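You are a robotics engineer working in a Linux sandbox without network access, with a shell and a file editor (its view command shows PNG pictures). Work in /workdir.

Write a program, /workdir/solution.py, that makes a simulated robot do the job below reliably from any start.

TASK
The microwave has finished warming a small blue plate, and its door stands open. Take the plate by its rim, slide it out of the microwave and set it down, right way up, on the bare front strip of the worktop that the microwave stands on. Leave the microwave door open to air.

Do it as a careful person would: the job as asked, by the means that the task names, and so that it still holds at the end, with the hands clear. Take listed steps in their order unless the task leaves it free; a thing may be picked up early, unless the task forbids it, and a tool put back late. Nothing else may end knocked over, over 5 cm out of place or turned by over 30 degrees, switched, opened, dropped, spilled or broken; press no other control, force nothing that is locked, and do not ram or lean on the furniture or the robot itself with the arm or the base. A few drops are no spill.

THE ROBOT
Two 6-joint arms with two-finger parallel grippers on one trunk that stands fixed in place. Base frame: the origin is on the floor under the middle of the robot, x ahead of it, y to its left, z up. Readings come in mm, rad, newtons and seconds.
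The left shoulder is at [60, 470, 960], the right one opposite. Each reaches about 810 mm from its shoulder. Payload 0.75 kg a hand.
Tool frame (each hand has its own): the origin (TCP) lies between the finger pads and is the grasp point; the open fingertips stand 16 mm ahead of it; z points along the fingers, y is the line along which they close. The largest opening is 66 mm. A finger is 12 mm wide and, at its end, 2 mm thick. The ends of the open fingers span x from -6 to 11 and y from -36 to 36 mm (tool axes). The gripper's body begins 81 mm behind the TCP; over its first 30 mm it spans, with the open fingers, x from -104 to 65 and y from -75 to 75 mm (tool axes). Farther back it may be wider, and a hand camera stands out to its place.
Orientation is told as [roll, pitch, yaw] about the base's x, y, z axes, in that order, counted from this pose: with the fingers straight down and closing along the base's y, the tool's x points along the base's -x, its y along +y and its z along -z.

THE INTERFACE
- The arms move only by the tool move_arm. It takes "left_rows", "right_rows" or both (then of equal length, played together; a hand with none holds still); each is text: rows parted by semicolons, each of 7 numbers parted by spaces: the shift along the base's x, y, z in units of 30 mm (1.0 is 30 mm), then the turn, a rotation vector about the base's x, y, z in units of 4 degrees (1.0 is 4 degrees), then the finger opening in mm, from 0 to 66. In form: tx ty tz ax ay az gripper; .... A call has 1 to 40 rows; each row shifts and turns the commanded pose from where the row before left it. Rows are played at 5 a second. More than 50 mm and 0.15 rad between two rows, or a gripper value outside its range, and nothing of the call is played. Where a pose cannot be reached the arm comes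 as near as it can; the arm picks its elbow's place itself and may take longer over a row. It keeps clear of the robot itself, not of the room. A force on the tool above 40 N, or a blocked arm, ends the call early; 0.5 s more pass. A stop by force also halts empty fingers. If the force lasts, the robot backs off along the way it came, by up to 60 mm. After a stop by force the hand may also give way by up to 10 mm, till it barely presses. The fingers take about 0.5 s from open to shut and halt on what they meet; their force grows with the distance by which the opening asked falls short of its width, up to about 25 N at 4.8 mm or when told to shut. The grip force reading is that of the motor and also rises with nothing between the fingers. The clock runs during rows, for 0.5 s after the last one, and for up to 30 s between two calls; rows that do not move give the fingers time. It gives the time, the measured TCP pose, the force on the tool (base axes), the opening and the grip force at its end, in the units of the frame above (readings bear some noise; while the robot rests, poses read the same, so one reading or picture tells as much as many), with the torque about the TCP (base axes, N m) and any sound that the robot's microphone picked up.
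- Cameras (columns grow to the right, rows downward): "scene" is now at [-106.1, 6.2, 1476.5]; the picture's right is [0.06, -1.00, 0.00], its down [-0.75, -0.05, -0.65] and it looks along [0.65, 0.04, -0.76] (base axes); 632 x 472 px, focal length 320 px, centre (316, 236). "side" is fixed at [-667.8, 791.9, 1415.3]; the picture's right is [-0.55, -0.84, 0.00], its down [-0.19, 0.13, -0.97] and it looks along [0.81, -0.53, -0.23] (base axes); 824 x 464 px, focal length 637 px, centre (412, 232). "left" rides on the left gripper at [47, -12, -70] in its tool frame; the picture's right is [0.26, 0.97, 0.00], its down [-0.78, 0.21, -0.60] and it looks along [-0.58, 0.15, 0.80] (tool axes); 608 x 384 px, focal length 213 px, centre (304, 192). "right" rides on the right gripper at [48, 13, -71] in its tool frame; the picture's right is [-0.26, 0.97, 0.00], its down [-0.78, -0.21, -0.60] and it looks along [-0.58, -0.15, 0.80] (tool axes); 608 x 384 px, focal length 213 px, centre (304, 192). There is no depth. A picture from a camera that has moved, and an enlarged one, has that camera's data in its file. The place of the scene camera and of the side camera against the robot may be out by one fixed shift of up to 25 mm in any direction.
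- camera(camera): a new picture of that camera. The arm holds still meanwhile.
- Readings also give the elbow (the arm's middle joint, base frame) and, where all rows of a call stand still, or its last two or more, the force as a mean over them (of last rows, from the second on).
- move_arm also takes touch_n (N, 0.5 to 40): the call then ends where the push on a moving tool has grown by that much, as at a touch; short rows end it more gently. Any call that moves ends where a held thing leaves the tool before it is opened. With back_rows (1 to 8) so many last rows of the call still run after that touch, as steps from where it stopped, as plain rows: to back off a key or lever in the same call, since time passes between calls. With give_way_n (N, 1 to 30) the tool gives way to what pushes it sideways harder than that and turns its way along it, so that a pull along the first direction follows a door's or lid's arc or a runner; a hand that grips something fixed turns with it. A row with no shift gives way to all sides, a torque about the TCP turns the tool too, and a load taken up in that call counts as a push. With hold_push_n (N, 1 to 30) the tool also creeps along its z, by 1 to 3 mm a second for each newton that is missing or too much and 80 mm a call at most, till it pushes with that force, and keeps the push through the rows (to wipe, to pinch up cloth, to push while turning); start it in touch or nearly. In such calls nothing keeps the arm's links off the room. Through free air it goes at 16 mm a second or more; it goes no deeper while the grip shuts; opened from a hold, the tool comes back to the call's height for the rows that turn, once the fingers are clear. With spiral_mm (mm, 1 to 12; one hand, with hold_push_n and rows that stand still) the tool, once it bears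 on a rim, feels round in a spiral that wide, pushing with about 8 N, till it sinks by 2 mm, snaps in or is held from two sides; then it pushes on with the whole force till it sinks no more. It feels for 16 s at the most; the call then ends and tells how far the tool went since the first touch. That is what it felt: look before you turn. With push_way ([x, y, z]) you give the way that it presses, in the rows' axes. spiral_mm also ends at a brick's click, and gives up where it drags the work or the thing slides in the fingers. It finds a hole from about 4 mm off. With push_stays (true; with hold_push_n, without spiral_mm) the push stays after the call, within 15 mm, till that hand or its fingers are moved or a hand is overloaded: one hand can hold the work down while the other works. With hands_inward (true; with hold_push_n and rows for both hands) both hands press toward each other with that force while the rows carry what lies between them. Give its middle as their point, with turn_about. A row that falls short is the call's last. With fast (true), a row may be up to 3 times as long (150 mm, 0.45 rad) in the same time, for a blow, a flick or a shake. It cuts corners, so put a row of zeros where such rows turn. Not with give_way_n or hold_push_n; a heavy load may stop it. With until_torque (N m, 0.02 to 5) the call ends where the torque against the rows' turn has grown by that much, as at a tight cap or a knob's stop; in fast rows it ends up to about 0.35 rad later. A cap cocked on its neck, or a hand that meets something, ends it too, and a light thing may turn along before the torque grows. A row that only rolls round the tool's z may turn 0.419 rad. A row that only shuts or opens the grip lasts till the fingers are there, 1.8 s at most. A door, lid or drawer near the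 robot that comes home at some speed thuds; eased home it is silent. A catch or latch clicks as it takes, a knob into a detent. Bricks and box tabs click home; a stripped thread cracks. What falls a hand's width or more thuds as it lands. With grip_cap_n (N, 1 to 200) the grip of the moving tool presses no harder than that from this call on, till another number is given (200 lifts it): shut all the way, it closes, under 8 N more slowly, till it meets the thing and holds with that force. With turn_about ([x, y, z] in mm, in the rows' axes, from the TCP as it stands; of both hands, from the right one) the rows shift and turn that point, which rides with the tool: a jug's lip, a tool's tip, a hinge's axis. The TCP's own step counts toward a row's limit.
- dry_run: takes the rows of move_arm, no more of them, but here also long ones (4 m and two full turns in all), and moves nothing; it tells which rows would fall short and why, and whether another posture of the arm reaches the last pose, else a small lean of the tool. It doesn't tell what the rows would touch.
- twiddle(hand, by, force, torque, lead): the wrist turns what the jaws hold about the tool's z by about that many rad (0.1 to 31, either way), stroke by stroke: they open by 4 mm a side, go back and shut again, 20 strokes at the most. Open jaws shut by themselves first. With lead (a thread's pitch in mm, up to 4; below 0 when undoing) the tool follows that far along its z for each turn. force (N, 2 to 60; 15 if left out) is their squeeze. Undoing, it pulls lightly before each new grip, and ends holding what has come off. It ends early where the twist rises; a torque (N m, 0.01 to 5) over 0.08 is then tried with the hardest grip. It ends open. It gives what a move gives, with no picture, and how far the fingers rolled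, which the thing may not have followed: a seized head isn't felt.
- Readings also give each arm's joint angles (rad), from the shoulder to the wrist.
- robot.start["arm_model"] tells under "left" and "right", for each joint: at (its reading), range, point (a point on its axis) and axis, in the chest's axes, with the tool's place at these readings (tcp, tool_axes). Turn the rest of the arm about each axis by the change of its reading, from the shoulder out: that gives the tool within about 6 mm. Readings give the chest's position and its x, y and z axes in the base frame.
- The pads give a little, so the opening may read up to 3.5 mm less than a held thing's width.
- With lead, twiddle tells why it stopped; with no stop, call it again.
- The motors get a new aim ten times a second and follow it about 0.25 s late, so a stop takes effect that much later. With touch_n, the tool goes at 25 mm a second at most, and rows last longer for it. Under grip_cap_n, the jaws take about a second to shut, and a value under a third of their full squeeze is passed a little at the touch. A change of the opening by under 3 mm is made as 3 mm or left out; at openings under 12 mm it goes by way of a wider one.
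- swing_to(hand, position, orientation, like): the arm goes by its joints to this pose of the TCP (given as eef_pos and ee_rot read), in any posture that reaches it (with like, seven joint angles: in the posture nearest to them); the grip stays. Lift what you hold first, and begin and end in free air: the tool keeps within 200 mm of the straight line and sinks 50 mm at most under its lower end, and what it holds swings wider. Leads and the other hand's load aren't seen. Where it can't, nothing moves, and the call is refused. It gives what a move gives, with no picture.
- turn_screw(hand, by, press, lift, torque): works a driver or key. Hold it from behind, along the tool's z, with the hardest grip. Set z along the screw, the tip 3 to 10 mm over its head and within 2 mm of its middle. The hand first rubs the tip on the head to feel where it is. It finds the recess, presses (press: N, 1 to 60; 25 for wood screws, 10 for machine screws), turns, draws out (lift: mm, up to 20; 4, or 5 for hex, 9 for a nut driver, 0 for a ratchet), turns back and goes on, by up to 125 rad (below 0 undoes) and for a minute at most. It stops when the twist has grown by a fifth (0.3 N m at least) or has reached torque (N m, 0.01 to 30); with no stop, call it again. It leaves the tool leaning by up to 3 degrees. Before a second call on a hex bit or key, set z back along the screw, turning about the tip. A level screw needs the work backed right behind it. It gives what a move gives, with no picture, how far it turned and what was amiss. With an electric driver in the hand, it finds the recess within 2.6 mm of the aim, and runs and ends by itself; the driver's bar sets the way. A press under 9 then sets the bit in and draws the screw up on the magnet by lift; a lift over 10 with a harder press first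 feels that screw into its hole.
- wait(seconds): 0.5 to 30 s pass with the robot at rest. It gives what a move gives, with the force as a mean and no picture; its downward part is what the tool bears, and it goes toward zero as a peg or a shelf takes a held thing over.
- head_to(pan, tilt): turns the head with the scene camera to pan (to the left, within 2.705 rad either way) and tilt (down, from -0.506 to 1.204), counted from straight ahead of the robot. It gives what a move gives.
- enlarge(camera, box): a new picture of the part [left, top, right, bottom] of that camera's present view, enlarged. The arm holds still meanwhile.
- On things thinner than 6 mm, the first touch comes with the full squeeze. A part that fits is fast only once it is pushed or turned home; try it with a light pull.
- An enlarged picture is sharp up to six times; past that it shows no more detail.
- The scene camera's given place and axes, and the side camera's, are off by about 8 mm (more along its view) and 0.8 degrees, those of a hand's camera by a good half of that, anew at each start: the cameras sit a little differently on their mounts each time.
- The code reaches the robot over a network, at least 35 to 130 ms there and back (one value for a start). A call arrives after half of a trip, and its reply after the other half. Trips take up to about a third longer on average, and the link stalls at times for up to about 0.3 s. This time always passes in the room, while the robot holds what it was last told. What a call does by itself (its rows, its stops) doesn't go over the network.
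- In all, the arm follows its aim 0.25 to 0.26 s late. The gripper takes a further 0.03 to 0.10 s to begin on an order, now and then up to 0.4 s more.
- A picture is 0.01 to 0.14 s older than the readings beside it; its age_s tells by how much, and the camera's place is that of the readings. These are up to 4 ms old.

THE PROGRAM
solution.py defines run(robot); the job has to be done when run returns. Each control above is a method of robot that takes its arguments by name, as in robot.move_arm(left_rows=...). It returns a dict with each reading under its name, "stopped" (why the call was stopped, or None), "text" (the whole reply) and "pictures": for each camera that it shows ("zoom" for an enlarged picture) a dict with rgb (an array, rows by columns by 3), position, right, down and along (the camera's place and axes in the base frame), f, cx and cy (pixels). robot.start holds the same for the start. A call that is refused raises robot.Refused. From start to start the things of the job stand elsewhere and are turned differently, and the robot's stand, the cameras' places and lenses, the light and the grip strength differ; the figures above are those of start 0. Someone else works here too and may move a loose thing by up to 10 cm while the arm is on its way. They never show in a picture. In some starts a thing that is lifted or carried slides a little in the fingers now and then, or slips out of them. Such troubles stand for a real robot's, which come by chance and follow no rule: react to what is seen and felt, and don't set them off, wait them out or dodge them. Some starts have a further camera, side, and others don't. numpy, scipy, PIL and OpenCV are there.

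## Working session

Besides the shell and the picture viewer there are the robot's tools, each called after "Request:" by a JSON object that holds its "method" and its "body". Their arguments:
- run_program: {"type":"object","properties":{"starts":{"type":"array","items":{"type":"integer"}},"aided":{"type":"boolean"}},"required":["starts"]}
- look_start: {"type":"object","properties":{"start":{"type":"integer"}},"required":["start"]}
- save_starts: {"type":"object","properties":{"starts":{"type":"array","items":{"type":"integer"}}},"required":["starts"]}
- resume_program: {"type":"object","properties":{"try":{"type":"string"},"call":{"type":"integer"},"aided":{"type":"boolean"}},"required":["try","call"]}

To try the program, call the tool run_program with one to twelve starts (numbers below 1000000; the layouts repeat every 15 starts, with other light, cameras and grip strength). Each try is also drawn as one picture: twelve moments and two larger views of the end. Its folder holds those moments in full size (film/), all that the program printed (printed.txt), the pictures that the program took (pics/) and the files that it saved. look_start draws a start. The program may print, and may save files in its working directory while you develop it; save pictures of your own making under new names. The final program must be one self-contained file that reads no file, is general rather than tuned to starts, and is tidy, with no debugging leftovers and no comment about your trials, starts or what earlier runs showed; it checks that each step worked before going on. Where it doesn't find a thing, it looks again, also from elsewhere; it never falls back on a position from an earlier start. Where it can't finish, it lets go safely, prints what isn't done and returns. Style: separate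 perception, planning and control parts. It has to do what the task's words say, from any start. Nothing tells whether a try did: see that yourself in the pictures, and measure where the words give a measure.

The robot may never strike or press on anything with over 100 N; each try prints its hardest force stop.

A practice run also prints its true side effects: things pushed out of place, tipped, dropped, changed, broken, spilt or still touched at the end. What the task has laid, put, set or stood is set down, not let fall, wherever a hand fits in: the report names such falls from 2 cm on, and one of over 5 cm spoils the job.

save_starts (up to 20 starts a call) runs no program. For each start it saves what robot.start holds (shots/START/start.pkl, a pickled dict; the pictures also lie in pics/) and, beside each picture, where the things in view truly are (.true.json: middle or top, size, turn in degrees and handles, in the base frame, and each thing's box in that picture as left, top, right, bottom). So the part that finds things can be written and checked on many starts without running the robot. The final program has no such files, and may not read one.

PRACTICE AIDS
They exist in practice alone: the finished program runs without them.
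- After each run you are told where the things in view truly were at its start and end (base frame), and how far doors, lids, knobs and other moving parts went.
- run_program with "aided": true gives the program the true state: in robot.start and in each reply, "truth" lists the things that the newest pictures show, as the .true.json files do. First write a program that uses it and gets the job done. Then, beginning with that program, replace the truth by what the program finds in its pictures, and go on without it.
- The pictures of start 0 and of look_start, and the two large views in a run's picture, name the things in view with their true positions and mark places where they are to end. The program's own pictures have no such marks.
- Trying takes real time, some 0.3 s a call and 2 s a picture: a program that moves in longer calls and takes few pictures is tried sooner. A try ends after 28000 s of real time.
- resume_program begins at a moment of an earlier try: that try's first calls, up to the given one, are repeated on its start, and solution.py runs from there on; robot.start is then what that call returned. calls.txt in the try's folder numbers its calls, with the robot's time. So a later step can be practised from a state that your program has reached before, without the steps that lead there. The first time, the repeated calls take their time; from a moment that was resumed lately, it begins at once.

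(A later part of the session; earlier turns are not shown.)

Request:
{"method": "run_program", "body": {"starts": [410,413,414,415,416,417,418,419,420,421,422,423]}}

```text
start 410: the program ran to its end; ended at 56 s after 50 calls; force stops 0; side effects: none; picture: runs/044_start410/film.png
truly, at the start (base frame, mm): side plate middle [717.0, 456.0, 964.0], turned -62.0 degrees; left worktop top [480.0, -550.0, 900.0], turned -90.0 degrees; soda maker head middle [490.0, -190.0, 1221.0], slid to 0.6 (shut 0.0, open 78.0); soda bottle middle [481.0, -190.0, 1010.0], turned -90.0 degrees; microwave time dial middle [523.0, 201.0, 1057.0], turned to 0.0 degrees (shut 0.0, open 330.0); slice of bread middle [500.0, 15.0, 921.0]; bread board middle [501.0, 15.0, 907.0], turned -90.0 degrees; microwave start button middle [532.0, 179.0, 949.0], slid to -0.0 (shut 0.0, open 2.0); microwave stop button middle [532.0, 223.0, 949.0], slid to -0.0 (shut 0.0, open 2.0); soda maker middle [531.0, -190.0, 1085.0], turned -90.0 degrees; soda maker gas button middle [593.0, -190.0, 1273.0], slid to -0.0 (shut 0.0, open 3.0); milk jug middle [470.0, -420.0, 950.0], turned -90.0 degrees; toaster cancel button middle [666.0, 40.0, 938.0], slid to -0.0 (shut 0.0, open 2.0); toaster browning dial middle [663.0, -20.0, 938.0], turned to 100.0 degrees (shut 0.0, open 250.0)
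truly, at the end (base frame, mm): side plate middle [445.0, 465.0, 912.0], turned -53.0 degrees; left worktop top [480.0, -550.0, 900.0], turned -90.0 degrees; microwave door middle [348.0, 651.0, 1051.0], turned to 100.0 degrees (shut 0.0, open 100.0); soda maker head middle [490.0, -190.0, 1221.0], slid to 0.6 (shut 0.0, open 78.0); soda bottle middle [481.0, -190.0, 1010.0], turned -90.0 degrees; microwave time dial middle [523.0, 201.0, 1057.0], turned to 0.0 degrees (shut 0.0, open 330.0); microwave stop button middle [532.0, 223.0, 949.0], slid to -0.0 (shut 0.0, open 2.0); microwave start button middle [532.0, 179.0, 949.0], slid to -0.0 (shut 0.0, open 2.0); soda maker middle [531.0, -190.0, 1085.0], turned -90.0 degrees; slice of bread middle [500.0, 15.0, 921.0]; bread board middle [501.0, 15.0, 907.0], turned -90.0 degrees; china cupboard drawer middle [560.0, 317.0, 761.0], slid to 0.0 (shut 0.0, open 414.0); sponge middle [450.0, 750.0, 916.0]; soda maker gas button middle [593.0, -190.0, 1273.0], slid to -0.0 (shut 0.0, open 3.0); milk jug middle [470.0, -420.0, 950.0], turned -90.0 degrees; microwave turntable middle [729.0, 437.0, 948.0], turned to -0.1 degrees (shut 0.0, open 90.0)
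truly, parts that move: soda maker head slides from 0 (shut) to 78 (open) mm: 0.6 at the start, 0.6 to 0.6 on the way, 0.6 at the end; microwave time dial turns from 0 (shut) to 330 (open) degrees: 0 at the start, 0 to 0 on the way, 0 at the end; microwave start button slides from 0 (shut) to 2 (open) mm: -0 at the start, -0 to -0 on the way, -0 at the end; microwave stop button slides from 0 (shut) to 2 (open) mm: -0 at the start, -0 to -0 on the way, -0 at the end; soda maker gas button slides from 0 (shut) to 3 (open) mm: -0 at the start, -0 to -0 on the way, -0 at the end; toaster cancel button slides from 0 (shut) to 2 (open) mm: -0 at the start, -0 to -0 on the way, -0 at the end; toaster browning dial turns from 0 (shut) to 250 (open) degrees: 100 at the start, 100 to 100 on the way, 100 at the end; microwave door turns from 0 (shut) to 100 (open) degrees: 100 at the start, 100 to 100 on the way, 100 at the end
Done: setting the plate on the worktop.
Done: taking the hand clear.

start 413: the program ran to its end; ended at 57 s after 51 calls; force stops 0; side effects: none; picture: runs/044_start413/film.png
truly, at the start (base frame, mm): side plate middle [769.0, 502.0, 964.0], turned -82.0 degrees; left worktop top [530.0, -500.0, 900.0], turned -90.0 degrees; soda maker head middle [527.0, -140.0, 1221.0], slid to 0.6 (shut 0.0, open 78.0); soda bottle middle [518.0, -140.0, 1010.0], turned -90.0 degrees; slice of bread middle [537.0, 65.0, 921.0]; microwave time dial middle [573.0, 251.0, 1057.0], turned to 0.0 degrees (shut 0.0, open 330.0); bread board middle [538.0, 65.0, 907.0], turned -90.0 degrees; soda maker middle [568.0, -140.0, 1085.0], turned -90.0 degrees; microwave start button middle [582.0, 229.0, 949.0], slid to -0.0 (shut 0.0,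 open 2.0); microwave stop button middle [582.0, 273.0, 949.0], slid to -0.0 (shut 0.0, open 2.0); milk jug middle [520.0, -370.0, 950.0], turned -90.0 degrees; soda maker gas button middle [630.0, -140.0, 1273.0], slid to -0.0 (shut 0.0, open 3.0)
truly, at the end (base frame, mm): side plate middle [491.0, 504.0, 912.0], turned -86.0 degrees; left worktop top [530.0, -500.0, 900.0], turned -90.0 degrees; microwave door middle [398.0, 701.0, 1051.0], turned to 100.0 degrees (shut 0.0, open 100.0); soda maker head middle [527.0, -140.0, 1221.0], slid to 0.6 (shut 0.0, open 78.0); soda bottle middle [518.0, -140.0, 1010.0], turned -90.0 degrees; microwave time dial middle [573.0, 251.0, 1057.0], turned to 0.0 degrees (shut 0.0, open 330.0); microwave stop button middle [582.0, 273.0, 949.0], slid to -0.0 (shut 0.0, open 2.0); microwave start button middle [582.0, 229.0, 949.0], slid to -0.0 (shut 0.0, open 2.0); sponge middle [500.0, 800.0, 916.0]; soda maker middle [568.0, -140.0, 1085.0], turned -90.0 degrees; china cupboard drawer middle [610.0, 367.0, 761.0], slid to 0.0 (shut 0.0, open 414.0); milk jug middle [520.0, -370.0, 950.0], turned -90.0 degrees; slice of bread middle [537.0, 65.0, 921.0]; soda maker gas button middle [630.0, -140.0, 1273.0], slid to -0.0 (shut 0.0, open 3.0); bread board middle [538.0, 65.0, 907.0], turned -90.0 degrees; microwave turntable middle [779.0, 487.0, 948.0], turned to -0.0 degrees (shut 0.0, open 90.0)
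truly, parts that move: soda maker head slides from 0 (shut) to 78 (open) mm: 0.6 at the start, 0.6 to 0.6 on the way, 0.6 at the end; microwave time dial turns from 0 (shut) to 330 (open) degrees: 0 at the start, 0 to 0 on the way, 0 at the end; microwave start button slides from 0 (shut) to 2 (open) mm: -0 at the start, -0 to -0 on the way, -0 at the end; microwave stop button slides from 0 (shut) to 2 (open) mm: -0 at the start, -0 to -0 on the way, -0 at the end; soda maker gas button slides from 0 (shut) to 3 (open) mm: -0 at the start, -0 to -0 on the way, -0 at the end; microwave door turns from 0 (shut) to 100 (open) degrees: 100 at the start, 100 to 100 on the way, 100 at the end; microwave turntable turns from 0 (shut) to 90 (open) degrees: -0 at the start, -0 to -0 on the way, -0 at the end; china cupboard drawer slides from 0 (shut) to 414 (open) mm: 0 at the start, 0 to 0 on the way, 0 at the end
Done: setting the plate on the worktop.
Done: taking the hand clear.

start 414: the program ran to its end; ended at 58 s after 51 calls; force stops 0; side effects: none; picture: runs/044_start414/film.png
truly, at the start (base frame, mm): side plate middle [760.0, 509.0, 964.0], turned 6.0 degrees; left worktop top [530.0, -500.0, 900.0], turned -90.0 degrees; microwave door middle [397.0, 690.0, 1051.0], turned to 96.5 degrees (shut 0.0, open 100.0); soda maker head middle [499.0, -202.0, 1221.0], slid to 0.5 (shut 0.0, open 78.0); soda bottle middle [490.0, -202.0, 1010.0], turned -90.0 degrees; sponge middle [500.0, 800.0, 916.0]; soda maker middle [540.0, -202.0, 1085.0], turned -90.0 degrees; slice of bread middle [509.0, 3.0, 921.0]; bread board middle [510.0, 3.0, 907.0], turned -90.0 degrees; soda maker gas button middle [602.0, -202.0, 1273.0], slid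 to -0.0 (shut 0.0, open 3.0); milk jug middle [520.0, -370.0, 950.0], turned -90.0 degrees
truly, at the end (base frame, mm): side plate middle [497.0, 508.0, 912.0], turned 9.0 degrees; microwave door middle [397.0, 693.0, 1051.0], turned to 97.6 degrees (shut 0.0, open 100.0); soda maker head middle [499.0, -202.0, 1221.0], slid to 0.5 (shut 0.0, open 78.0); soda bottle middle [490.0, -202.0, 1010.0], turned -90.0 degrees; microwave time dial middle [573.0, 251.0, 1057.0], turned to 0.0 degrees (shut 0.0, open 330.0); microwave stop button middle [582.0, 273.0, 949.0], slid to -0.0 (shut 0.0, open 2.0); microwave start button middle [582.0, 229.0, 949.0], slid to -0.0 (shut 0.0, open 2.0); soda maker middle [540.0, -202.0, 1085.0], turned -90.0 degrees; slice of bread middle [509.0, 3.0, 921.0]; bread board middle [510.0, 3.0, 907.0], turned -90.0 degrees; china cupboard drawer middle [610.0, 367.0, 761.0], slid to 0.0 (shut 0.0, open 414.0); sponge middle [500.0, 800.0, 916.0]; soda maker gas button middle [602.0, -202.0, 1273.0], slid to -0.0 (shut 0.0, open 3.0); milk jug middle [520.0, -370.0, 950.0], turned -90.0 degrees; microwave turntable middle [779.0, 487.0, 948.0], turned to -0.1 degrees (shut 0.0, open 90.0)
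truly, parts that move: microwave door turns from 0 (shut) to 100 (open) degrees: 96.5 at the start, 96.5 to 97.6 on the way, 97.6 at the end; soda maker head slides from 0 (shut) to 78 (open) mm: 0.5 at the start, 0.5 to 0.5 on the way, 0.5 at the end; soda maker gas button slides from 0 (shut) to 3 (open) mm: -0 at the start, -0 to -0 on the way, -0 at the end; microwave time dial turns from 0 (shut) to 330 (open) degrees: 0 at the start, 0 to 0 on the way, 0 at the end; microwave stop button slides from 0 (shut) to 2 (open) mm: -0 at the start, -0 to -0 on the way, -0 at the end; microwave start button slides from 0 (shut) to 2 (open) mm: -0 at the start, -0 to -0 on the way, -0 at the end; microwave turntable turns from 0 (shut) to 90 (open) degrees: 0 at the start, -0.1 to 0 on the way, -0.1 at the end; china cupboard drawer slides from 0 (shut) to 414 (open) mm: 0 at the start, 0 to 0 on the way, 0 at the end
Done: setting the plate on the worktop.
Done: taking the hand clear.

start 415: the program ran to its end; ended at 55 s after 51 calls; force stops 0; side effects: none; picture: runs/044_start415/film.png
truly, at the start (base frame, mm): side plate middle [716.0, 375.0, 964.0], turned 96.0 degrees; left worktop top [480.0, -650.0, 900.0], turned -90.0 degrees; microwave door middle [348.0, 552.0, 1051.0], turned to 100.0 degrees (shut 0.0, open 100.0); soda maker head middle [449.0, -348.0, 1221.0], slid to 0.5 (shut 0.0, open 78.0); soda bottle middle [440.0, -348.0, 1010.0], turned -90.0 degrees; slice of bread middle [459.0, -143.0, 921.0]; bread board middle [460.0, -143.0, 907.0], turned -90.0 degrees; soda maker middle [490.0, -348.0, 1085.0], turned -90.0 degrees; soda maker gas button middle [552.0, -348.0, 1273.0], slid to -0.0 (shut 0.0, open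 3.0); sponge middle [450.0, 650.0, 916.0]; toaster browning dial middle [622.0, -178.0, 938.0], turned to 100.0 degrees (shut 0.0, open 250.0); microwave time dial middle [523.0, 101.0, 1057.0], turned to 0.0 degrees (shut 0.0, open 330.0); toaster cancel button middle [625.0, -118.0, 938.0], slid to -0.0 (shut 0.0, open 2.0); milk jug middle [470.0, -520.0, 950.0], turned -90.0 degrees; microwave start button middle [532.0, 79.0, 949.0], slid to -0.0 (shut 0.0, open 2.0); microwave stop button middle [532.0, 124.0, 949.0], slid to -0.0 (shut 0.0, open 2.0)
truly, at the end (base frame, mm): side plate middle [441.0, 355.0, 912.0], turned 101.0 degrees; left worktop top [480.0, -650.0, 900.0], turned -90.0 degrees; microwave door middle [348.0, 552.0, 1051.0], turned to 100.0 degrees (shut 0.0, open 100.0); soda maker head middle [449.0, -348.0, 1221.0], slid to 0.5 (shut 0.0, open 78.0); soda bottle middle [440.0, -348.0, 1010.0], turned -90.0 degrees; slice of bread middle [459.0, -143.0, 921.0]; bread board middle [460.0, -143.0, 907.0], turned -90.0 degrees; soda maker middle [490.0, -348.0, 1085.0], turned -90.0 degrees; microwave time dial middle [523.0, 101.0, 1057.0], turned to 0.0 degrees (shut 0.0, open 330.0); microwave stop button middle [532.0, 124.0, 949.0], slid to -0.0 (shut 0.0, open 2.0); soda maker gas button middle [552.0, -348.0, 1273.0], slid to -0.0 (shut 0.0, open 3.0); sponge middle [450.0, 650.0, 916.0]; microwave start button middle [532.0, 79.0, 949.0], slid to -0.0 (shut 0.0, open 2.0); toaster browning dial middle [622.0, -178.0, 938.0], turned to 100.0 degrees (shut 0.0, open 250.0); toaster cancel button middle [625.0, -118.0, 938.0], slid to -0.0 (shut 0.0, open 2.0); china cupboard drawer middle [560.0, 217.0, 761.0], slid to 0.0 (shut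 0.0, open 414.0)
truly, parts that move: microwave door turns from 0 (shut) to 100 (open) degrees: 100 at the start, 100 to 100 on the way, 100 at the end; soda maker head slides from 0 (shut) to 78 (open) mm: 0.5 at the start, 0.5 to 0.5 on the way, 0.5 at the end; soda maker gas button slides from 0 (shut) to 3 (open) mm: -0 at the start, -0 to -0 on the way, -0 at the end; toaster browning dial turns from 0 (shut) to 250 (open) degrees: 100 at the start, 100 to 100 on the way, 100 at the end; microwave time dial turns from 0 (shut) to 330 (open) degrees: 0 at the start, 0 to 0 on the way, 0 at the end; toaster cancel button slides from 0 (shut) to 2 (open) mm: -0 at the start, -0 to -0 on the way, -0 at the end; microwave start button slides from 0 (shut) to 2 (open) mm: -0 at the start, -0 to -0 on the way, -0 at the end; microwave stop button slides from 0 (shut) to 2 (open) mm: -0 at the start, -0 to -0 on the way, -0 at the end
Done: setting the plate on the worktop.
Done: taking the hand clear.

start 416: the program ran to its end; ended at 59 s after 56 calls; force stops 0; side effects: none; picture: runs/044_start416/film.png
truly, at the start (base frame, mm): side plate middle [675.0, 394.0, 964.0], turned -27.0 degrees; left worktop top [430.0, -600.0, 900.0], turned -90.0 degrees; microwave door middle [298.0, 602.0, 1051.0], turned to 100.0 degrees (shut 0.0, open 100.0); soda maker head middle [399.0, -314.0, 1219.0], slid to 2.9 (shut 0.0, open 78.0); soda bottle middle [390.0, -314.0, 1010.0], turned -90.0 degrees; soda maker middle [440.0, -314.0, 1085.0], turned -90.0 degrees; sponge middle [400.0, 700.0, 916.0]; slice of bread middle [409.0, -109.0, 921.0]; bread board middle [410.0, -109.0, 907.0], turned -90.0 degrees; soda maker gas button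 middle [502.0, -314.0, 1273.0], slid to -0.0 (shut 0.0, open 3.0); toaster browning dial middle [572.0, -144.0, 938.0], turned to 100.0 degrees (shut 0.0, open 250.0); milk jug middle [420.0, -470.0, 950.0], turned -90.0 degrees; toaster cancel button middle [575.0, -84.0, 938.0], slid to -0.0 (shut 0.0, open 2.0); microwave time dial middle [473.0, 152.0, 1057.0], turned to 0.0 degrees (shut 0.0, open 330.0); toaster lever middle [681.0, -114.0, 1026.0], slid to -0.0 (shut 0.0, open 76.0); microwave start button middle [482.0, 130.0, 949.0], slid to -0.0 (shut 0.0, open 2.0)
truly, at the end (base frame, mm): side plate middle [407.0, 399.0, 912.0], turned -11.0 degrees; left worktop top [430.0, -600.0, 900.0], turned -90.0 degrees; soda maker head middle [399.0, -314.0, 1219.0], slid to 2.9 (shut 0.0, open 78.0); soda bottle middle [390.0, -314.0, 1010.0], turned -90.0 degrees; soda maker middle [440.0, -314.0, 1085.0], turned -90.0 degrees; microwave door middle [298.0, 602.0, 1051.0], turned to 100.0 degrees (shut 0.0, open 100.0); slice of bread middle [409.0, -109.0, 921.0]; bread board middle [410.0, -109.0, 907.0], turned -90.0 degrees; microwave time dial middle [473.0, 152.0, 1057.0], turned to 0.0 degrees (shut 0.0, open 330.0); soda maker gas button middle [502.0, -314.0, 1273.0], slid to -0.0 (shut 0.0, open 3.0); microwave stop button middle [482.0, 174.0, 949.0], slid to -0.0 (shut 0.0, open 2.0); microwave start button middle [482.0, 130.0, 949.0], slid to -0.0 (shut 0.0, open 2.0); toaster browning dial middle [572.0, -144.0, 938.0], turned to 100.0 degrees (shut 0.0, open 250.0); milk jug middle [420.0, -470.0, 950.0], turned -90.0 degrees; toaster cancel button middle [575.0, -84.0, 938.0], slid to -0.0 (shut 0.0, open 2.0); china cupboard drawer middle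 [510.0, 267.0, 761.0], slid to 0.0 (shut 0.0, open 414.0)
truly, parts that move: microwave door turns from 0 (shut) to 100 (open) degrees: 100 at the start, 100 to 100 on the way, 100 at the end; soda maker head slides from 0 (shut) to 78 (open) mm: 2.9 at the start, 2.9 to 2.9 on the way, 2.9 at the end; soda maker gas button slides from 0 (shut) to 3 (open) mm: -0 at the start, -0 to -0 on the way, -0 at the end; toaster browning dial turns from 0 (shut) to 250 (open) degrees: 100 at the start, 100 to 100 on the way, 100 at the end; toaster cancel button slides from 0 (shut) to 2 (open) mm: -0 at the start, -0 to -0 on the way, -0 at the end; microwave time dial turns from 0 (shut) to 330 (open) degrees: 0 at the start, 0 to 0 on the way, 0 at the end; toaster lever slides from 0 (shut) to 76 (open) mm: -0 at the start, -0 to -0 on the way, -0 at the end; microwave start button slides from 0 (shut) to 2 (open) mm: -0 at the start, -0 to -0 on the way, -0 at the end
Done: setting the plate on the worktop.
Done: taking the hand clear.

start 417: the program ran to its end; ended at 56 s after 52 calls; force stops 0; side effects: none; picture: runs/044_start417/film.png
truly, at the start (base frame, mm): side plate middle [724.0, 331.0, 964.0], turned 109.0 degrees; left worktop top [480.0, -650.0, 900.0], turned -90.0 degrees; microwave door middle [348.0, 552.0, 1051.0], turned to 100.0 degrees (shut 0.0, open 100.0); soda maker head middle [449.0, -366.0, 1221.0], slid to 0.5 (shut 0.0, open 78.0); soda bottle middle [440.0, -366.0, 1010.0], turned -90.0 degrees; slice of bread middle [459.0, -161.0, 921.0]; bread board middle [460.0, -161.0, 907.0], turned -90.0 degrees; soda maker middle [490.0, -366.0, 1085.0], turned -90.0 degrees; sponge middle [450.0, 650.0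, 916.0]; soda maker gas button middle [552.0, -366.0, 1273.0], slid to -0.0 (shut 0.0, open 3.0); toaster browning dial middle [622.0, -196.0, 938.0], turned to 100.0 degrees (shut 0.0, open 250.0); microwave time dial middle [523.0, 101.0, 1057.0], turned to 0.0 degrees (shut 0.0, open 330.0); toaster cancel button middle [625.0, -136.0, 938.0], slid to -0.0 (shut 0.0, open 2.0); milk jug middle [470.0, -520.0, 950.0], turned -90.0 degrees; microwave start button middle [532.0, 79.0, 949.0], slid to -0.0 (shut 0.0, open 2.0); microwave stop button middle [532.0, 124.0, 949.0], slid to -0.0 (shut 0.0, open 2.0)
truly, at the end (base frame, mm): side plate middle [442.0, 331.0, 912.0], turned 108.0 degrees; left worktop top [480.0, -650.0, 900.0], turned -90.0 degrees; microwave door middle [348.0, 552.0, 1051.0], turned to 100.0 degrees (shut 0.0, open 100.0); soda maker head middle [449.0, -366.0, 1221.0], slid to 0.5 (shut 0.0, open 78.0); soda bottle middle [440.0, -366.0, 1010.0], turned -90.0 degrees; slice of bread middle [459.0, -161.0, 921.0]; bread board middle [460.0, -161.0, 907.0], turned -90.0 degrees; microwave time dial middle [523.0, 101.0, 1057.0], turned to 0.0 degrees (shut 0.0, open 330.0); microwave stop button middle [532.0, 124.0, 949.0], slid to -0.0 (shut 0.0, open 2.0); soda maker middle [490.0, -366.0, 1085.0], turned -90.0 degrees; microwave start button middle [532.0, 79.0, 949.0], slid to -0.0 (shut 0.0, open 2.0); soda maker gas button middle [552.0, -366.0, 1273.0], slid to -0.0 (shut 0.0, open 3.0); sponge middle [450.0, 650.0, 916.0]; china cupboard drawer middle [560.0, 217.0, 761.0], slid to 0.0 (shut 0.0, open 414.0); toaster browning dial middle [622.0, -196.0, 938.0], turned to 100.0 degrees (shut 0.0, open 250.0); toaster cancel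 button middle [625.0, -136.0, 938.0], slid to -0.0 (shut 0.0, open 2.0)
truly, parts that move: microwave door turns from 0 (shut) to 100 (open) degrees: 100 at the start, 100 to 100 on the way, 100 at the end; soda maker head slides from 0 (shut) to 78 (open) mm: 0.5 at the start, 0.5 to 0.5 on the way, 0.5 at the end; soda maker gas button slides from 0 (shut) to 3 (open) mm: -0 at the start, -0 to -0 on the way, -0 at the end; toaster browning dial turns from 0 (shut) to 250 (open) degrees: 100 at the start, 100 to 100 on the way, 100 at the end; microwave time dial turns from 0 (shut) to 330 (open) degrees: 0 at the start, 0 to 0 on the way, 0 at the end; toaster cancel button slides from 0 (shut) to 2 (open) mm: -0 at the start, -0 to -0 on the way, -0 at the end; microwave start button slides from 0 (shut) to 2 (open) mm: -0 at the start, -0 to -0 on the way, -0 at the end; microwave stop button slides from 0 (shut) to 2 (open) mm: -0 at the start, -0 to -0 on the way, -0 at the end
Done: setting the plate on the worktop.
Done: taking the hand clear.

start 418: the program ran to its end; ended at 59 s after 54 calls; force stops 0; side effects: none; picture: runs/044_start418/film.png
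truly, at the start (base frame, mm): side plate middle [729.0, 416.0, 964.0], turned -175.0 degrees; left worktop top [480.0, -600.0, 900.0], turned -90.0 degrees; microwave door middle [348.0, 602.0, 1051.0], turned to 100.0 degrees (shut 0.0, open 100.0); soda maker head middle [449.0, -275.0, 1221.0], slid to 0.6 (shut 0.0, open 78.0); soda bottle middle [440.0, -275.0, 1010.0], turned -92.0 degrees; sponge middle [450.0, 700.0, 916.0]; soda maker middle [490.0, -276.0, 1085.0], turned -92.0 degrees; slice of bread middle [459.0, -75.0, 921.0]; soda maker gas button middle [552.0, -278.0, 1273.0], slid to -0.0 (shut 0.0, open 3.0); bread board middle [460.0, -75.0, 907.0], turned -90.0 degrees; milk jug middle [470.0, -470.0, 950.0], turned -90.0 degrees; toaster browning dial middle [622.0, -110.0, 938.0], turned to 100.0 degrees (shut 0.0, open 250.0); microwave time dial middle [523.0, 152.0, 1057.0], turned to 0.0 degrees (shut 0.0, open 330.0)
truly, at the end (base frame, mm): side plate middle [440.0, 379.0, 912.0], turned -178.0 degrees; left worktop top [480.0, -600.0, 900.0], turned -90.0 degrees; soda maker head middle [449.0, -275.0, 1221.0], slid to 0.6 (shut 0.0, open 78.0); soda bottle middle [440.0, -275.0, 1010.0], turned -92.0 degrees; microwave door middle [348.0, 602.0, 1051.0], turned to 100.0 degrees (shut 0.0, open 100.0); soda maker middle [490.0, -276.0, 1085.0], turned -92.0 degrees; microwave time dial middle [523.0, 152.0, 1057.0], turned to 0.0 degrees (shut 0.0, open 330.0); microwave stop button middle [532.0, 174.0, 949.0], slid to -0.0 (shut 0.0, open 2.0); slice of bread middle [459.0, -75.0, 921.0]; soda maker gas button middle [552.0, -278.0, 1273.0], slid to -0.0 (shut 0.0, open 3.0); bread board middle [460.0, -75.0, 907.0], turned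 -90.0 degrees; microwave start button middle [532.0, 130.0, 949.0], slid to -0.0 (shut 0.0, open 2.0); milk jug middle [470.0, -470.0, 950.0], turned -90.0 degrees; china cupboard drawer middle [560.0, 267.0, 761.0], slid to 0.0 (shut 0.0, open 414.0); sponge middle [450.0, 700.0, 916.0]; toaster browning dial middle [622.0, -110.0, 938.0], turned to 100.0 degrees (shut 0.0, open 250.0)
truly, parts that move: microwave door turns from 0 (shut) to 100 (open) degrees: 100 at the start, 100 to 100 on the way, 100 at the end; soda maker head slides from 0 (shut) to 78 (open) mm: 0.6 at the start, 0.6 to 0.6 on the way, 0.6 at the end; soda maker gas button slides from 0 (shut) to 3 (open) mm: -0 at the start, -0 to -0 on the way, -0 at the end; toaster browning dial turns from 0 (shut) to 250 (open) degrees: 100 at the start, 100 to 100 on the way, 100 at the end; microwave time dial turns from 0 (shut) to 330 (open) degrees: 0 at the start, 0 to 0 on the way, 0 at the end; microwave stop button slides from 0 (shut) to 2 (open) mm: -0 at the start, -0 to -0 on the way, -0 at the end; microwave start button slides from 0 (shut) to 2 (open) mm: -0 at the start, -0 to -0 on the way, -0 at the end; microwave turntable turns from 0 (shut) to 90 (open) degrees: 0 at the start, 0 to 0 on the way, -0 at the end
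Done: setting the plate on the worktop.
Done: taking the hand clear.

start 419: the program ran to its end; ended at 57 s after 50 calls; force stops 0; side effects: none; picture: runs/044_start419/film.png
truly, at the start (base frame, mm): side plate middle [711.0, 472.0, 964.0], turned 174.0 degrees; left worktop top [480.0, -550.0, 900.0], turned -90.0 degrees; microwave door middle [348.0, 651.0, 1051.0], turned to 100.0 degrees (shut 0.0, open 100.0); soda maker head middle [480.0, -190.0, 1221.0], slid to 0.6 (shut 0.0, open 78.0); soda bottle middle [471.0, -190.0, 1010.0], turned -90.0 degrees; sponge middle [450.0, 750.0, 916.0]; soda maker middle [521.0, -190.0, 1085.0], turned -90.0 degrees; slice of bread middle [490.0, 15.0, 921.0]; bread board middle [491.0, 15.0, 907.0], turned -90.0 degrees; soda maker gas button middle [583.0, -190.0, 1273.0], slid to -0.0 (shut 0.0, open 3.0); milk jug middle [470.0, -420.0, 950.0], turned -90.0 degrees; microwave time dial middle [523.0, 201.0, 1057.0], turned to 0.0 degrees (shut 0.0, open 330.0); microwave start button middle [532.0, 179.0, 949.0], slid to -0.0 (shut 0.0, open 2.0); toaster browning dial middle [653.0, -20.0, 938.0], turned to 100.0 degrees (shut 0.0, open 250.0)
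truly, at the end (base frame, mm): side plate middle [444.0, 458.0, 912.0], turned 174.0 degrees; microwave door middle [348.0, 651.0, 1051.0], turned to 100.0 degrees (shut 0.0, open 100.0); soda maker head middle [480.0, -190.0, 1221.0], slid to 0.6 (shut 0.0, open 78.0); soda bottle middle [471.0, -190.0, 1010.0], turned -90.0 degrees; microwave time dial middle [523.0, 201.0, 1057.0], turned to 0.0 degrees (shut 0.0, open 330.0); microwave stop button middle [532.0, 223.0, 949.0], slid to -0.0 (shut 0.0, open 2.0); soda maker middle [521.0, -190.0, 1085.0], turned -90.0 degrees; microwave start button middle [532.0, 179.0, 949.0], slid to -0.0 (shut 0.0, open 2.0); slice of bread middle [490.0, 15.0, 921.0]; bread board middle [491.0, 15.0, 907.0], turned -90.0 degrees; soda maker gas button middle [583.0, -190.0, 1273.0], slid to -0.0 (shut 0.0, open 3.0); sponge middle [450.0, 750.0, 916.0]; china cupboard drawer middle [560.0, 317.0, 761.0], slid to 0.0 (shut 0.0, open 414.0); milk jug middle [470.0, -420.0, 950.0], turned -90.0 degrees; microwave turntable middle [729.0, 437.0, 948.0], turned to -0.1 degrees (shut 0.0, open 90.0); toaster browning dial middle [653.0, -20.0, 938.0], turned to 100.0 degrees (shut 0.0, open 250.0)
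truly, parts that move: microwave door turns from 0 (shut) to 100 (open) degrees: 100 at the start, 100 to 100 on the way, 100 at the end; soda maker head slides from 0 (shut) to 78 (open) mm: 0.6 at the start, 0.6 to 0.6 on the way, 0.6 at the end; soda maker gas button slides from 0 (shut) to 3 (open) mm: -0 at the start, -0 to -0 on the way, -0 at the end; microwave time dial turns from 0 (shut) to 330 (open) degrees: 0 at the start, 0 to 0 on the way, 0 at the end; microwave start button slides from 0 (shut) to 2 (open) mm: -0 at the start, -0 to -0 on the way, -0 at the end; toaster browning dial turns from 0 (shut) to 250 (open) degrees: 100 at the start, 100 to 100 on the way, 100 at the end; microwave stop button slides from 0 (shut) to 2 (open) mm: -0 at the start, -0 to -0 on the way, -0 at the end; microwave turntable turns from 0 (shut) to 90 (open) degrees: 0 at the start, -0.1 to 0 on the way, -0.1 at the end
Done: setting the plate on the worktop.
Done: taking the hand clear.

start 420: the program ran to its end; ended at 58 s after 52 calls; force stops 0; side effects: none; picture: runs/044_start420/film.png
truly, at the start (base frame, mm): side plate middle [718.0, 475.0, 964.0], turned 171.0 degrees; left worktop top [480.0, -550.0, 900.0], turned -90.0 degrees; soda maker head middle [449.0, -290.0, 1221.0], slid to 0.5 (shut 0.0, open 78.0); soda bottle middle [440.0, -290.0, 1010.0], turned -90.0 degrees; microwave time dial middle [523.0, 201.0, 1057.0], turned to 0.0 degrees (shut 0.0, open 330.0); slice of bread middle [459.0, -85.0, 921.0]; bread board middle [460.0, -85.0, 907.0], turned -90.0 degrees; microwave start button middle [532.0, 179.0, 949.0], slid to -0.0 (shut 0.0, open 2.0); soda maker middle [490.0, -290.0, 1085.0], turned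 -90.0 degrees; microwave stop button middle [532.0, 223.0, 949.0], slid to -0.0 (shut 0.0, open 2.0); soda maker gas button middle [552.0, -290.0, 1273.0], slid to -0.0 (shut 0.0, open 3.0); milk jug middle [470.0, -420.0, 950.0], turned -90.0 degrees; toaster browning dial middle [621.0, -120.0, 938.0], turned to 100.0 degrees (shut 0.0, open 250.0); toaster cancel button middle [625.0, -60.0, 938.0], slid to -0.0 (shut 0.0, open 2.0)
truly, at the end (base frame, mm): side plate middle [448.0, 460.0, 912.0], turned 179.0 degrees; left worktop top [480.0, -550.0, 900.0], turned -90.0 degrees; microwave door middle [348.0, 651.0, 1051.0], turned to 100.0 degrees (shut 0.0, open 100.0); soda maker head middle [449.0, -290.0, 1221.0], slid to 0.5 (shut 0.0, open 78.0); soda bottle middle [440.0, -290.0, 1010.0], turned -90.0 degrees; microwave time dial middle [523.0, 201.0, 1057.0], turned to 0.0 degrees (shut 0.0, open 330.0); slice of bread middle [459.0, -85.0, 921.0]; microwave stop button middle [532.0, 223.0, 949.0], slid to -0.0 (shut 0.0, open 2.0); bread board middle [460.0, -85.0, 907.0], turned -90.0 degrees; microwave start button middle [532.0, 179.0, 949.0], slid to -0.0 (shut 0.0, open 2.0); soda maker middle [490.0, -290.0, 1085.0], turned -90.0 degrees; soda maker gas button middle [552.0, -290.0, 1273.0], slid to -0.0 (shut 0.0, open 3.0); china cupboard drawer middle [560.0, 317.0, 761.0], slid to 0.0 (shut 0.0, open 414.0); sponge middle [450.0, 750.0, 916.0]; milk jug middle [470.0, -420.0, 950.0], turned -90.0 degrees; toaster browning dial middle [621.0, -120.0, 938.0], turned to 100.0 degrees (shut 0.0, open 250.0)
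truly, parts that move: soda maker head slides from 0 (shut) to 78 (open) mm: 0.5 at the start, 0.5 to 0.5 on the way, 0.5 at the end; microwave time dial turns from 0 (shut) to 330 (open) degrees: 0 at the start, 0 to 0 on the way, 0 at the end; microwave start button slides from 0 (shut) to 2 (open) mm: -0 at the start, -0 to -0 on the way, -0 at the end; microwave stop button slides from 0 (shut) to 2 (open) mm: -0 at the start, -0 to -0 on the way, -0 at the end; soda maker gas button slides from 0 (shut) to 3 (open) mm: -0 at the start, -0 to -0 on the way, -0 at the end; toaster browning dial turns from 0 (shut) to 250 (open) degrees: 100 at the start, 100 to 100 on the way, 100 at the end; toaster cancel button slides from 0 (shut) to 2 (open) mm: -0 at the start, -0 to -0 on the way, -0 at the end; microwave door turns from 0 (shut) to 100 (open) degrees: 100 at the start, 100 to 100 on the way, 100 at the end
Done: setting the plate on the worktop.
Done: taking the hand clear.

start 421: the program ran to its end; ended at 57 s after 52 calls; force stops 0; side effects: none; picture: runs/044_start421/film.png
truly, at the start (base frame, mm): side plate middle [727.0, 441.0, 964.0], turned 137.0 degrees; left worktop top [480.0, -550.0, 900.0], turned -90.0 degrees; soda maker head middle [449.0, -236.0, 1221.0], slid to 0.6 (shut 0.0, open 78.0); soda bottle middle [440.0, -236.0, 1010.0], turned -90.0 degrees; microwave time dial middle [523.0, 201.0, 1057.0], turned to 0.0 degrees (shut 0.0, open 330.0); slice of bread middle [459.0, -31.0, 921.0]; bread board middle [460.0, -31.0, 907.0], turned -90.0 degrees; soda maker middle [490.0, -236.0, 1085.0], turned -90.0 degrees; microwave start button middle [532.0, 179.0, 949.0], slid to -0.0 (shut 0.0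, open 2.0); microwave stop button middle [532.0, 223.0, 949.0], slid to -0.0 (shut 0.0, open 2.0); soda maker gas button middle [552.0, -236.0, 1273.0], slid to -0.0 (shut 0.0, open 3.0); toaster cancel button middle [625.0, -6.0, 938.0], slid to -0.0 (shut 0.0, open 2.0); milk jug middle [470.0, -420.0, 950.0], turned -90.0 degrees; toaster browning dial middle [622.0, -66.0, 938.0], turned to 100.0 degrees (shut 0.0, open 250.0)
truly, at the end (base frame, mm): side plate middle [447.0, 440.0, 912.0], turned 145.0 degrees; left worktop top [480.0, -550.0, 900.0], turned -90.0 degrees; soda maker head middle [449.0, -236.0, 1221.0], slid to 0.6 (shut 0.0, open 78.0); microwave door middle [348.0, 651.0, 1051.0], turned to 100.0 degrees (shut 0.0, open 100.0); soda bottle middle [440.0, -236.0, 1010.0], turned -90.0 degrees; microwave time dial middle [523.0, 201.0, 1057.0], turned to 0.0 degrees (shut 0.0, open 330.0); microwave stop button middle [532.0, 223.0, 949.0], slid to -0.0 (shut 0.0, open 2.0); slice of bread middle [459.0, -31.0, 921.0]; bread board middle [460.0, -31.0, 907.0], turned -90.0 degrees; microwave start button middle [532.0, 179.0, 949.0], slid to -0.0 (shut 0.0, open 2.0); soda maker middle [490.0, -236.0, 1085.0], turned -90.0 degrees; soda maker gas button middle [552.0, -236.0, 1273.0], slid to -0.0 (shut 0.0, open 3.0); china cupboard drawer middle [560.0, 317.0, 761.0], slid to 0.0 (shut 0.0, open 414.0); sponge middle [450.0, 750.0, 916.0]; milk jug middle [470.0, -420.0, 950.0], turned -90.0 degrees; microwave turntable middle [729.0, 437.0, 948.0], turned to -0.0 degrees (shut 0.0, open 90.0)
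truly, parts that move: soda maker head slides from 0 (shut) to 78 (open) mm: 0.6 at the start, 0.6 to 0.6 on the way, 0.6 at the end; microwave time dial turns from 0 (shut) to 330 (open) degrees: 0 at the start, 0 to 0 on the way, 0 at the end; microwave start button slides from 0 (shut) to 2 (open) mm: -0 at the start, -0 to -0 on the way, -0 at the end; microwave stop button slides from 0 (shut) to 2 (open) mm: -0 at the start, -0 to -0 on the way, -0 at the end; soda maker gas button slides from 0 (shut) to 3 (open) mm: -0 at the start, -0 to -0 on the way, -0 at the end; toaster cancel button slides from 0 (shut) to 2 (open) mm: -0 at the start, -0 to -0 on the way, -0 at the end; toaster browning dial turns from 0 (shut) to 250 (open) degrees: 100 at the start, 100 to 100 on the way, 100 at the end; microwave door turns from 0 (shut) to 100 (open) degrees: 100 at the start, 100 to 100 on the way, 100 at the end
Done: setting the plate on the worktop.
Done: taking the hand clear.

start 422: the program ran to its end; ended at 54 s after 48 calls; force stops 0; side effects: none; picture: runs/044_start422/film.png
truly, at the start (base frame, mm): side plate middle [719.0, 424.0, 964.0], turned 76.0 degrees; left worktop top [480.0, -550.0, 900.0], turned -90.0 degrees; soda maker head middle [448.0, -259.0, 1221.0], slid to 0.6 (shut 0.0, open 78.0); soda bottle middle [439.0, -259.0, 1010.0], turned -89.0 degrees; soda maker middle [489.0, -259.0, 1085.0], turned -89.0 degrees; microwave time dial middle [523.0, 201.0, 1057.0], turned to 0.0 degrees (shut 0.0, open 330.0); slice of bread middle [459.0, -52.0, 921.0]; soda maker gas button middle [551.0, -258.0, 1273.0], slid to -0.0 (shut 0.0, open 3.0); bread board middle [460.0, -52.0, 907.0], turned -90.0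 degrees; microwave start button middle [532.0, 179.0, 949.0], slid to -0.0 (shut 0.0, open 2.0); microwave stop button middle [532.0, 223.0, 949.0], slid to -0.0 (shut 0.0, open 2.0); milk jug middle [470.0, -420.0, 950.0], turned -90.0 degrees; toaster cancel button middle [625.0, -27.0, 938.0], slid to -0.0 (shut 0.0, open 2.0); toaster browning dial middle [622.0, -87.0, 938.0], turned to 100.0 degrees (shut 0.0, open 250.0)
truly, at the end (base frame, mm): side plate middle [442.0, 427.0, 912.0], turned 84.0 degrees; left worktop top [480.0, -550.0, 900.0], turned -90.0 degrees; soda maker head middle [448.0, -259.0, 1221.0], slid to 0.7 (shut 0.0, open 78.0); soda bottle middle [439.0, -259.0, 1010.0], turned -89.0 degrees; microwave door middle [348.0, 651.0, 1051.0], turned to 100.0 degrees (shut 0.0, open 100.0); microwave time dial middle [523.0, 201.0, 1057.0], turned to 0.0 degrees (shut 0.0, open 330.0); soda maker middle [489.0, -259.0, 1085.0], turned -89.0 degrees; microwave stop button middle [532.0, 223.0, 949.0], slid to -0.0 (shut 0.0, open 2.0); soda maker gas button middle [551.0, -258.0, 1273.0], slid to -0.0 (shut 0.0, open 3.0); microwave start button middle [532.0, 179.0, 949.0], slid to -0.0 (shut 0.0, open 2.0); slice of bread middle [459.0, -52.0, 921.0]; bread board middle [460.0, -52.0, 907.0], turned -90.0 degrees; milk jug middle [470.0, -420.0, 950.0], turned -90.0 degrees; china cupboard drawer middle [560.0, 317.0, 761.0], slid to 0.0 (shut 0.0, open 414.0); sponge middle [450.0, 750.0, 916.0]; toaster browning dial middle [622.0, -87.0, 938.0], turned to 100.0 degrees (shut 0.0, open 250.0)
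truly, parts that move: soda maker head slides from 0 (shut) to 78 (open) mm: 0.6 at the start, 0.6 to 0.7 on the way, 0.7 at the end; microwave time dial turns from 0 (shut) to 330 (open) degrees: 0 at the start, 0 to 0 on the way, 0 at the end; soda maker gas button slides from 0 (shut) to 3 (open) mm: -0 at the start, -0 to -0 on the way, -0 at the end; microwave start button slides from 0 (shut) to 2 (open) mm: -0 at the start, -0 to -0 on the way, -0 at the end; microwave stop button slides from 0 (shut) to 2 (open) mm: -0 at the start, -0 to -0 on the way, -0 at the end; toaster cancel button slides from 0 (shut) to 2 (open) mm: -0 at the start, -0 to -0 on the way, -0 at the end; toaster browning dial turns from 0 (shut) to 250 (open) degrees: 100 at the start, 100 to 100 on the way, 100 at the end; microwave door turns from 0 (shut) to 100 (open) degrees: 100 at the start, 100 to 100 on the way, 100 at the end
Done: setting the plate on the worktop.
Done: taking the hand clear.

start 423: the program ran to its end; ended at 56 s after 49 calls; force stops 0; side effects: none; picture: runs/044_start423/film.png
truly, at the start (base frame, mm): side plate middle [716.0, 470.0, 964.0], turned 9.0 degrees; left worktop top [480.0, -550.0, 900.0], turned -90.0 degrees; microwave door middle [348.0, 651.0, 1051.0], turned to 100.0 degrees (shut 0.0, open 100.0); soda maker head middle [479.0, -190.0, 1221.0], slid to 0.6 (shut 0.0, open 78.0); soda bottle middle [470.0, -190.0, 1010.0], turned -90.0 degrees; soda maker middle [520.0, -190.0, 1085.0], turned -90.0 degrees; slice of bread middle [489.0, 15.0, 921.0]; bread board middle [490.0, 15.0, 907.0], turned -90.0 degrees; soda maker gas button middle [582.0, -190.0, 1273.0], slid to -0.0 (shut 0.0, open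 3.0); sponge middle [450.0, 750.0, 916.0]; milk jug middle [470.0, -420.0, 950.0], turned -90.0 degrees; microwave time dial middle [523.0, 201.0, 1057.0], turned to 0.0 degrees (shut 0.0, open 330.0); microwave start button middle [532.0, 179.0, 949.0], slid to -0.0 (shut 0.0, open 2.0); toaster browning dial middle [652.0, -20.0, 938.0], turned to 100.0 degrees (shut 0.0, open 250.0)
truly, at the end (base frame, mm): side plate middle [455.0, 462.0, 912.0], turned 14.0 degrees; left worktop top [480.0, -550.0, 900.0], turned -90.0 degrees; microwave door middle [348.0, 651.0, 1051.0], turned to 100.0 degrees (shut 0.0, open 100.0); soda maker head middle [479.0, -190.0, 1221.0], slid to 0.6 (shut 0.0, open 78.0); soda bottle middle [470.0, -190.0, 1010.0], turned -90.0 degrees; microwave time dial middle [523.0, 201.0, 1057.0], turned to 0.0 degrees (shut 0.0, open 330.0); microwave stop button middle [532.0, 223.0, 949.0], slid to -0.0 (shut 0.0, open 2.0); microwave start button middle [532.0, 179.0, 949.0], slid to -0.0 (shut 0.0, open 2.0); soda maker middle [520.0, -190.0, 1085.0], turned -90.0 degrees; slice of bread middle [489.0, 15.0, 921.0]; bread board middle [490.0, 15.0, 907.0], turned -90.0 degrees; soda maker gas button middle [582.0, -190.0, 1273.0], slid to -0.0 (shut 0.0, open 3.0); sponge middle [450.0, 750.0, 916.0]; china cupboard drawer middle [560.0, 317.0, 761.0], slid to 0.0 (shut 0.0, open 414.0); milk jug middle [470.0, -420.0, 950.0], turned -90.0 degrees; microwave turntable middle [729.0, 437.0, 948.0], turned to -0.1 degrees (shut 0.0, open 90.0)
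truly, parts that move: microwave door turns from 0 (shut) to 100 (open) degrees: 100 at the start, 100 to 100 on the way, 100 at the end; soda maker head slides from 0 (shut) to 78 (open) mm: 0.6 at the start, 0.6 to 0.6 on the way, 0.6 at the end; soda maker gas button slides from 0 (shut) to 3 (open) mm: -0 at the start, -0 to -0 on the way, -0 at the end; microwave time dial turns from 0 (shut) to 330 (open) degrees: 0 at the start, 0 to 0 on the way, 0 at the end; microwave start button slides from 0 (shut) to 2 (open) mm: -0 at the start, -0 to -0 on the way, -0 at the end; toaster browning dial turns from 0 (shut) to 250 (open) degrees: 100 at the start, 100 to 100 on the way, 100 at the end; microwave stop button slides from 0 (shut) to 2 (open) mm: -0 at the start, -0 to -0 on the way, -0 at the end; microwave turntable turns from 0 (shut) to 90 (open) degrees: -0 at the start, -0.1 to -0 on the way, -0.1 at the end
Done: setting the plate on the worktop.
Done: taking the hand clear.
```

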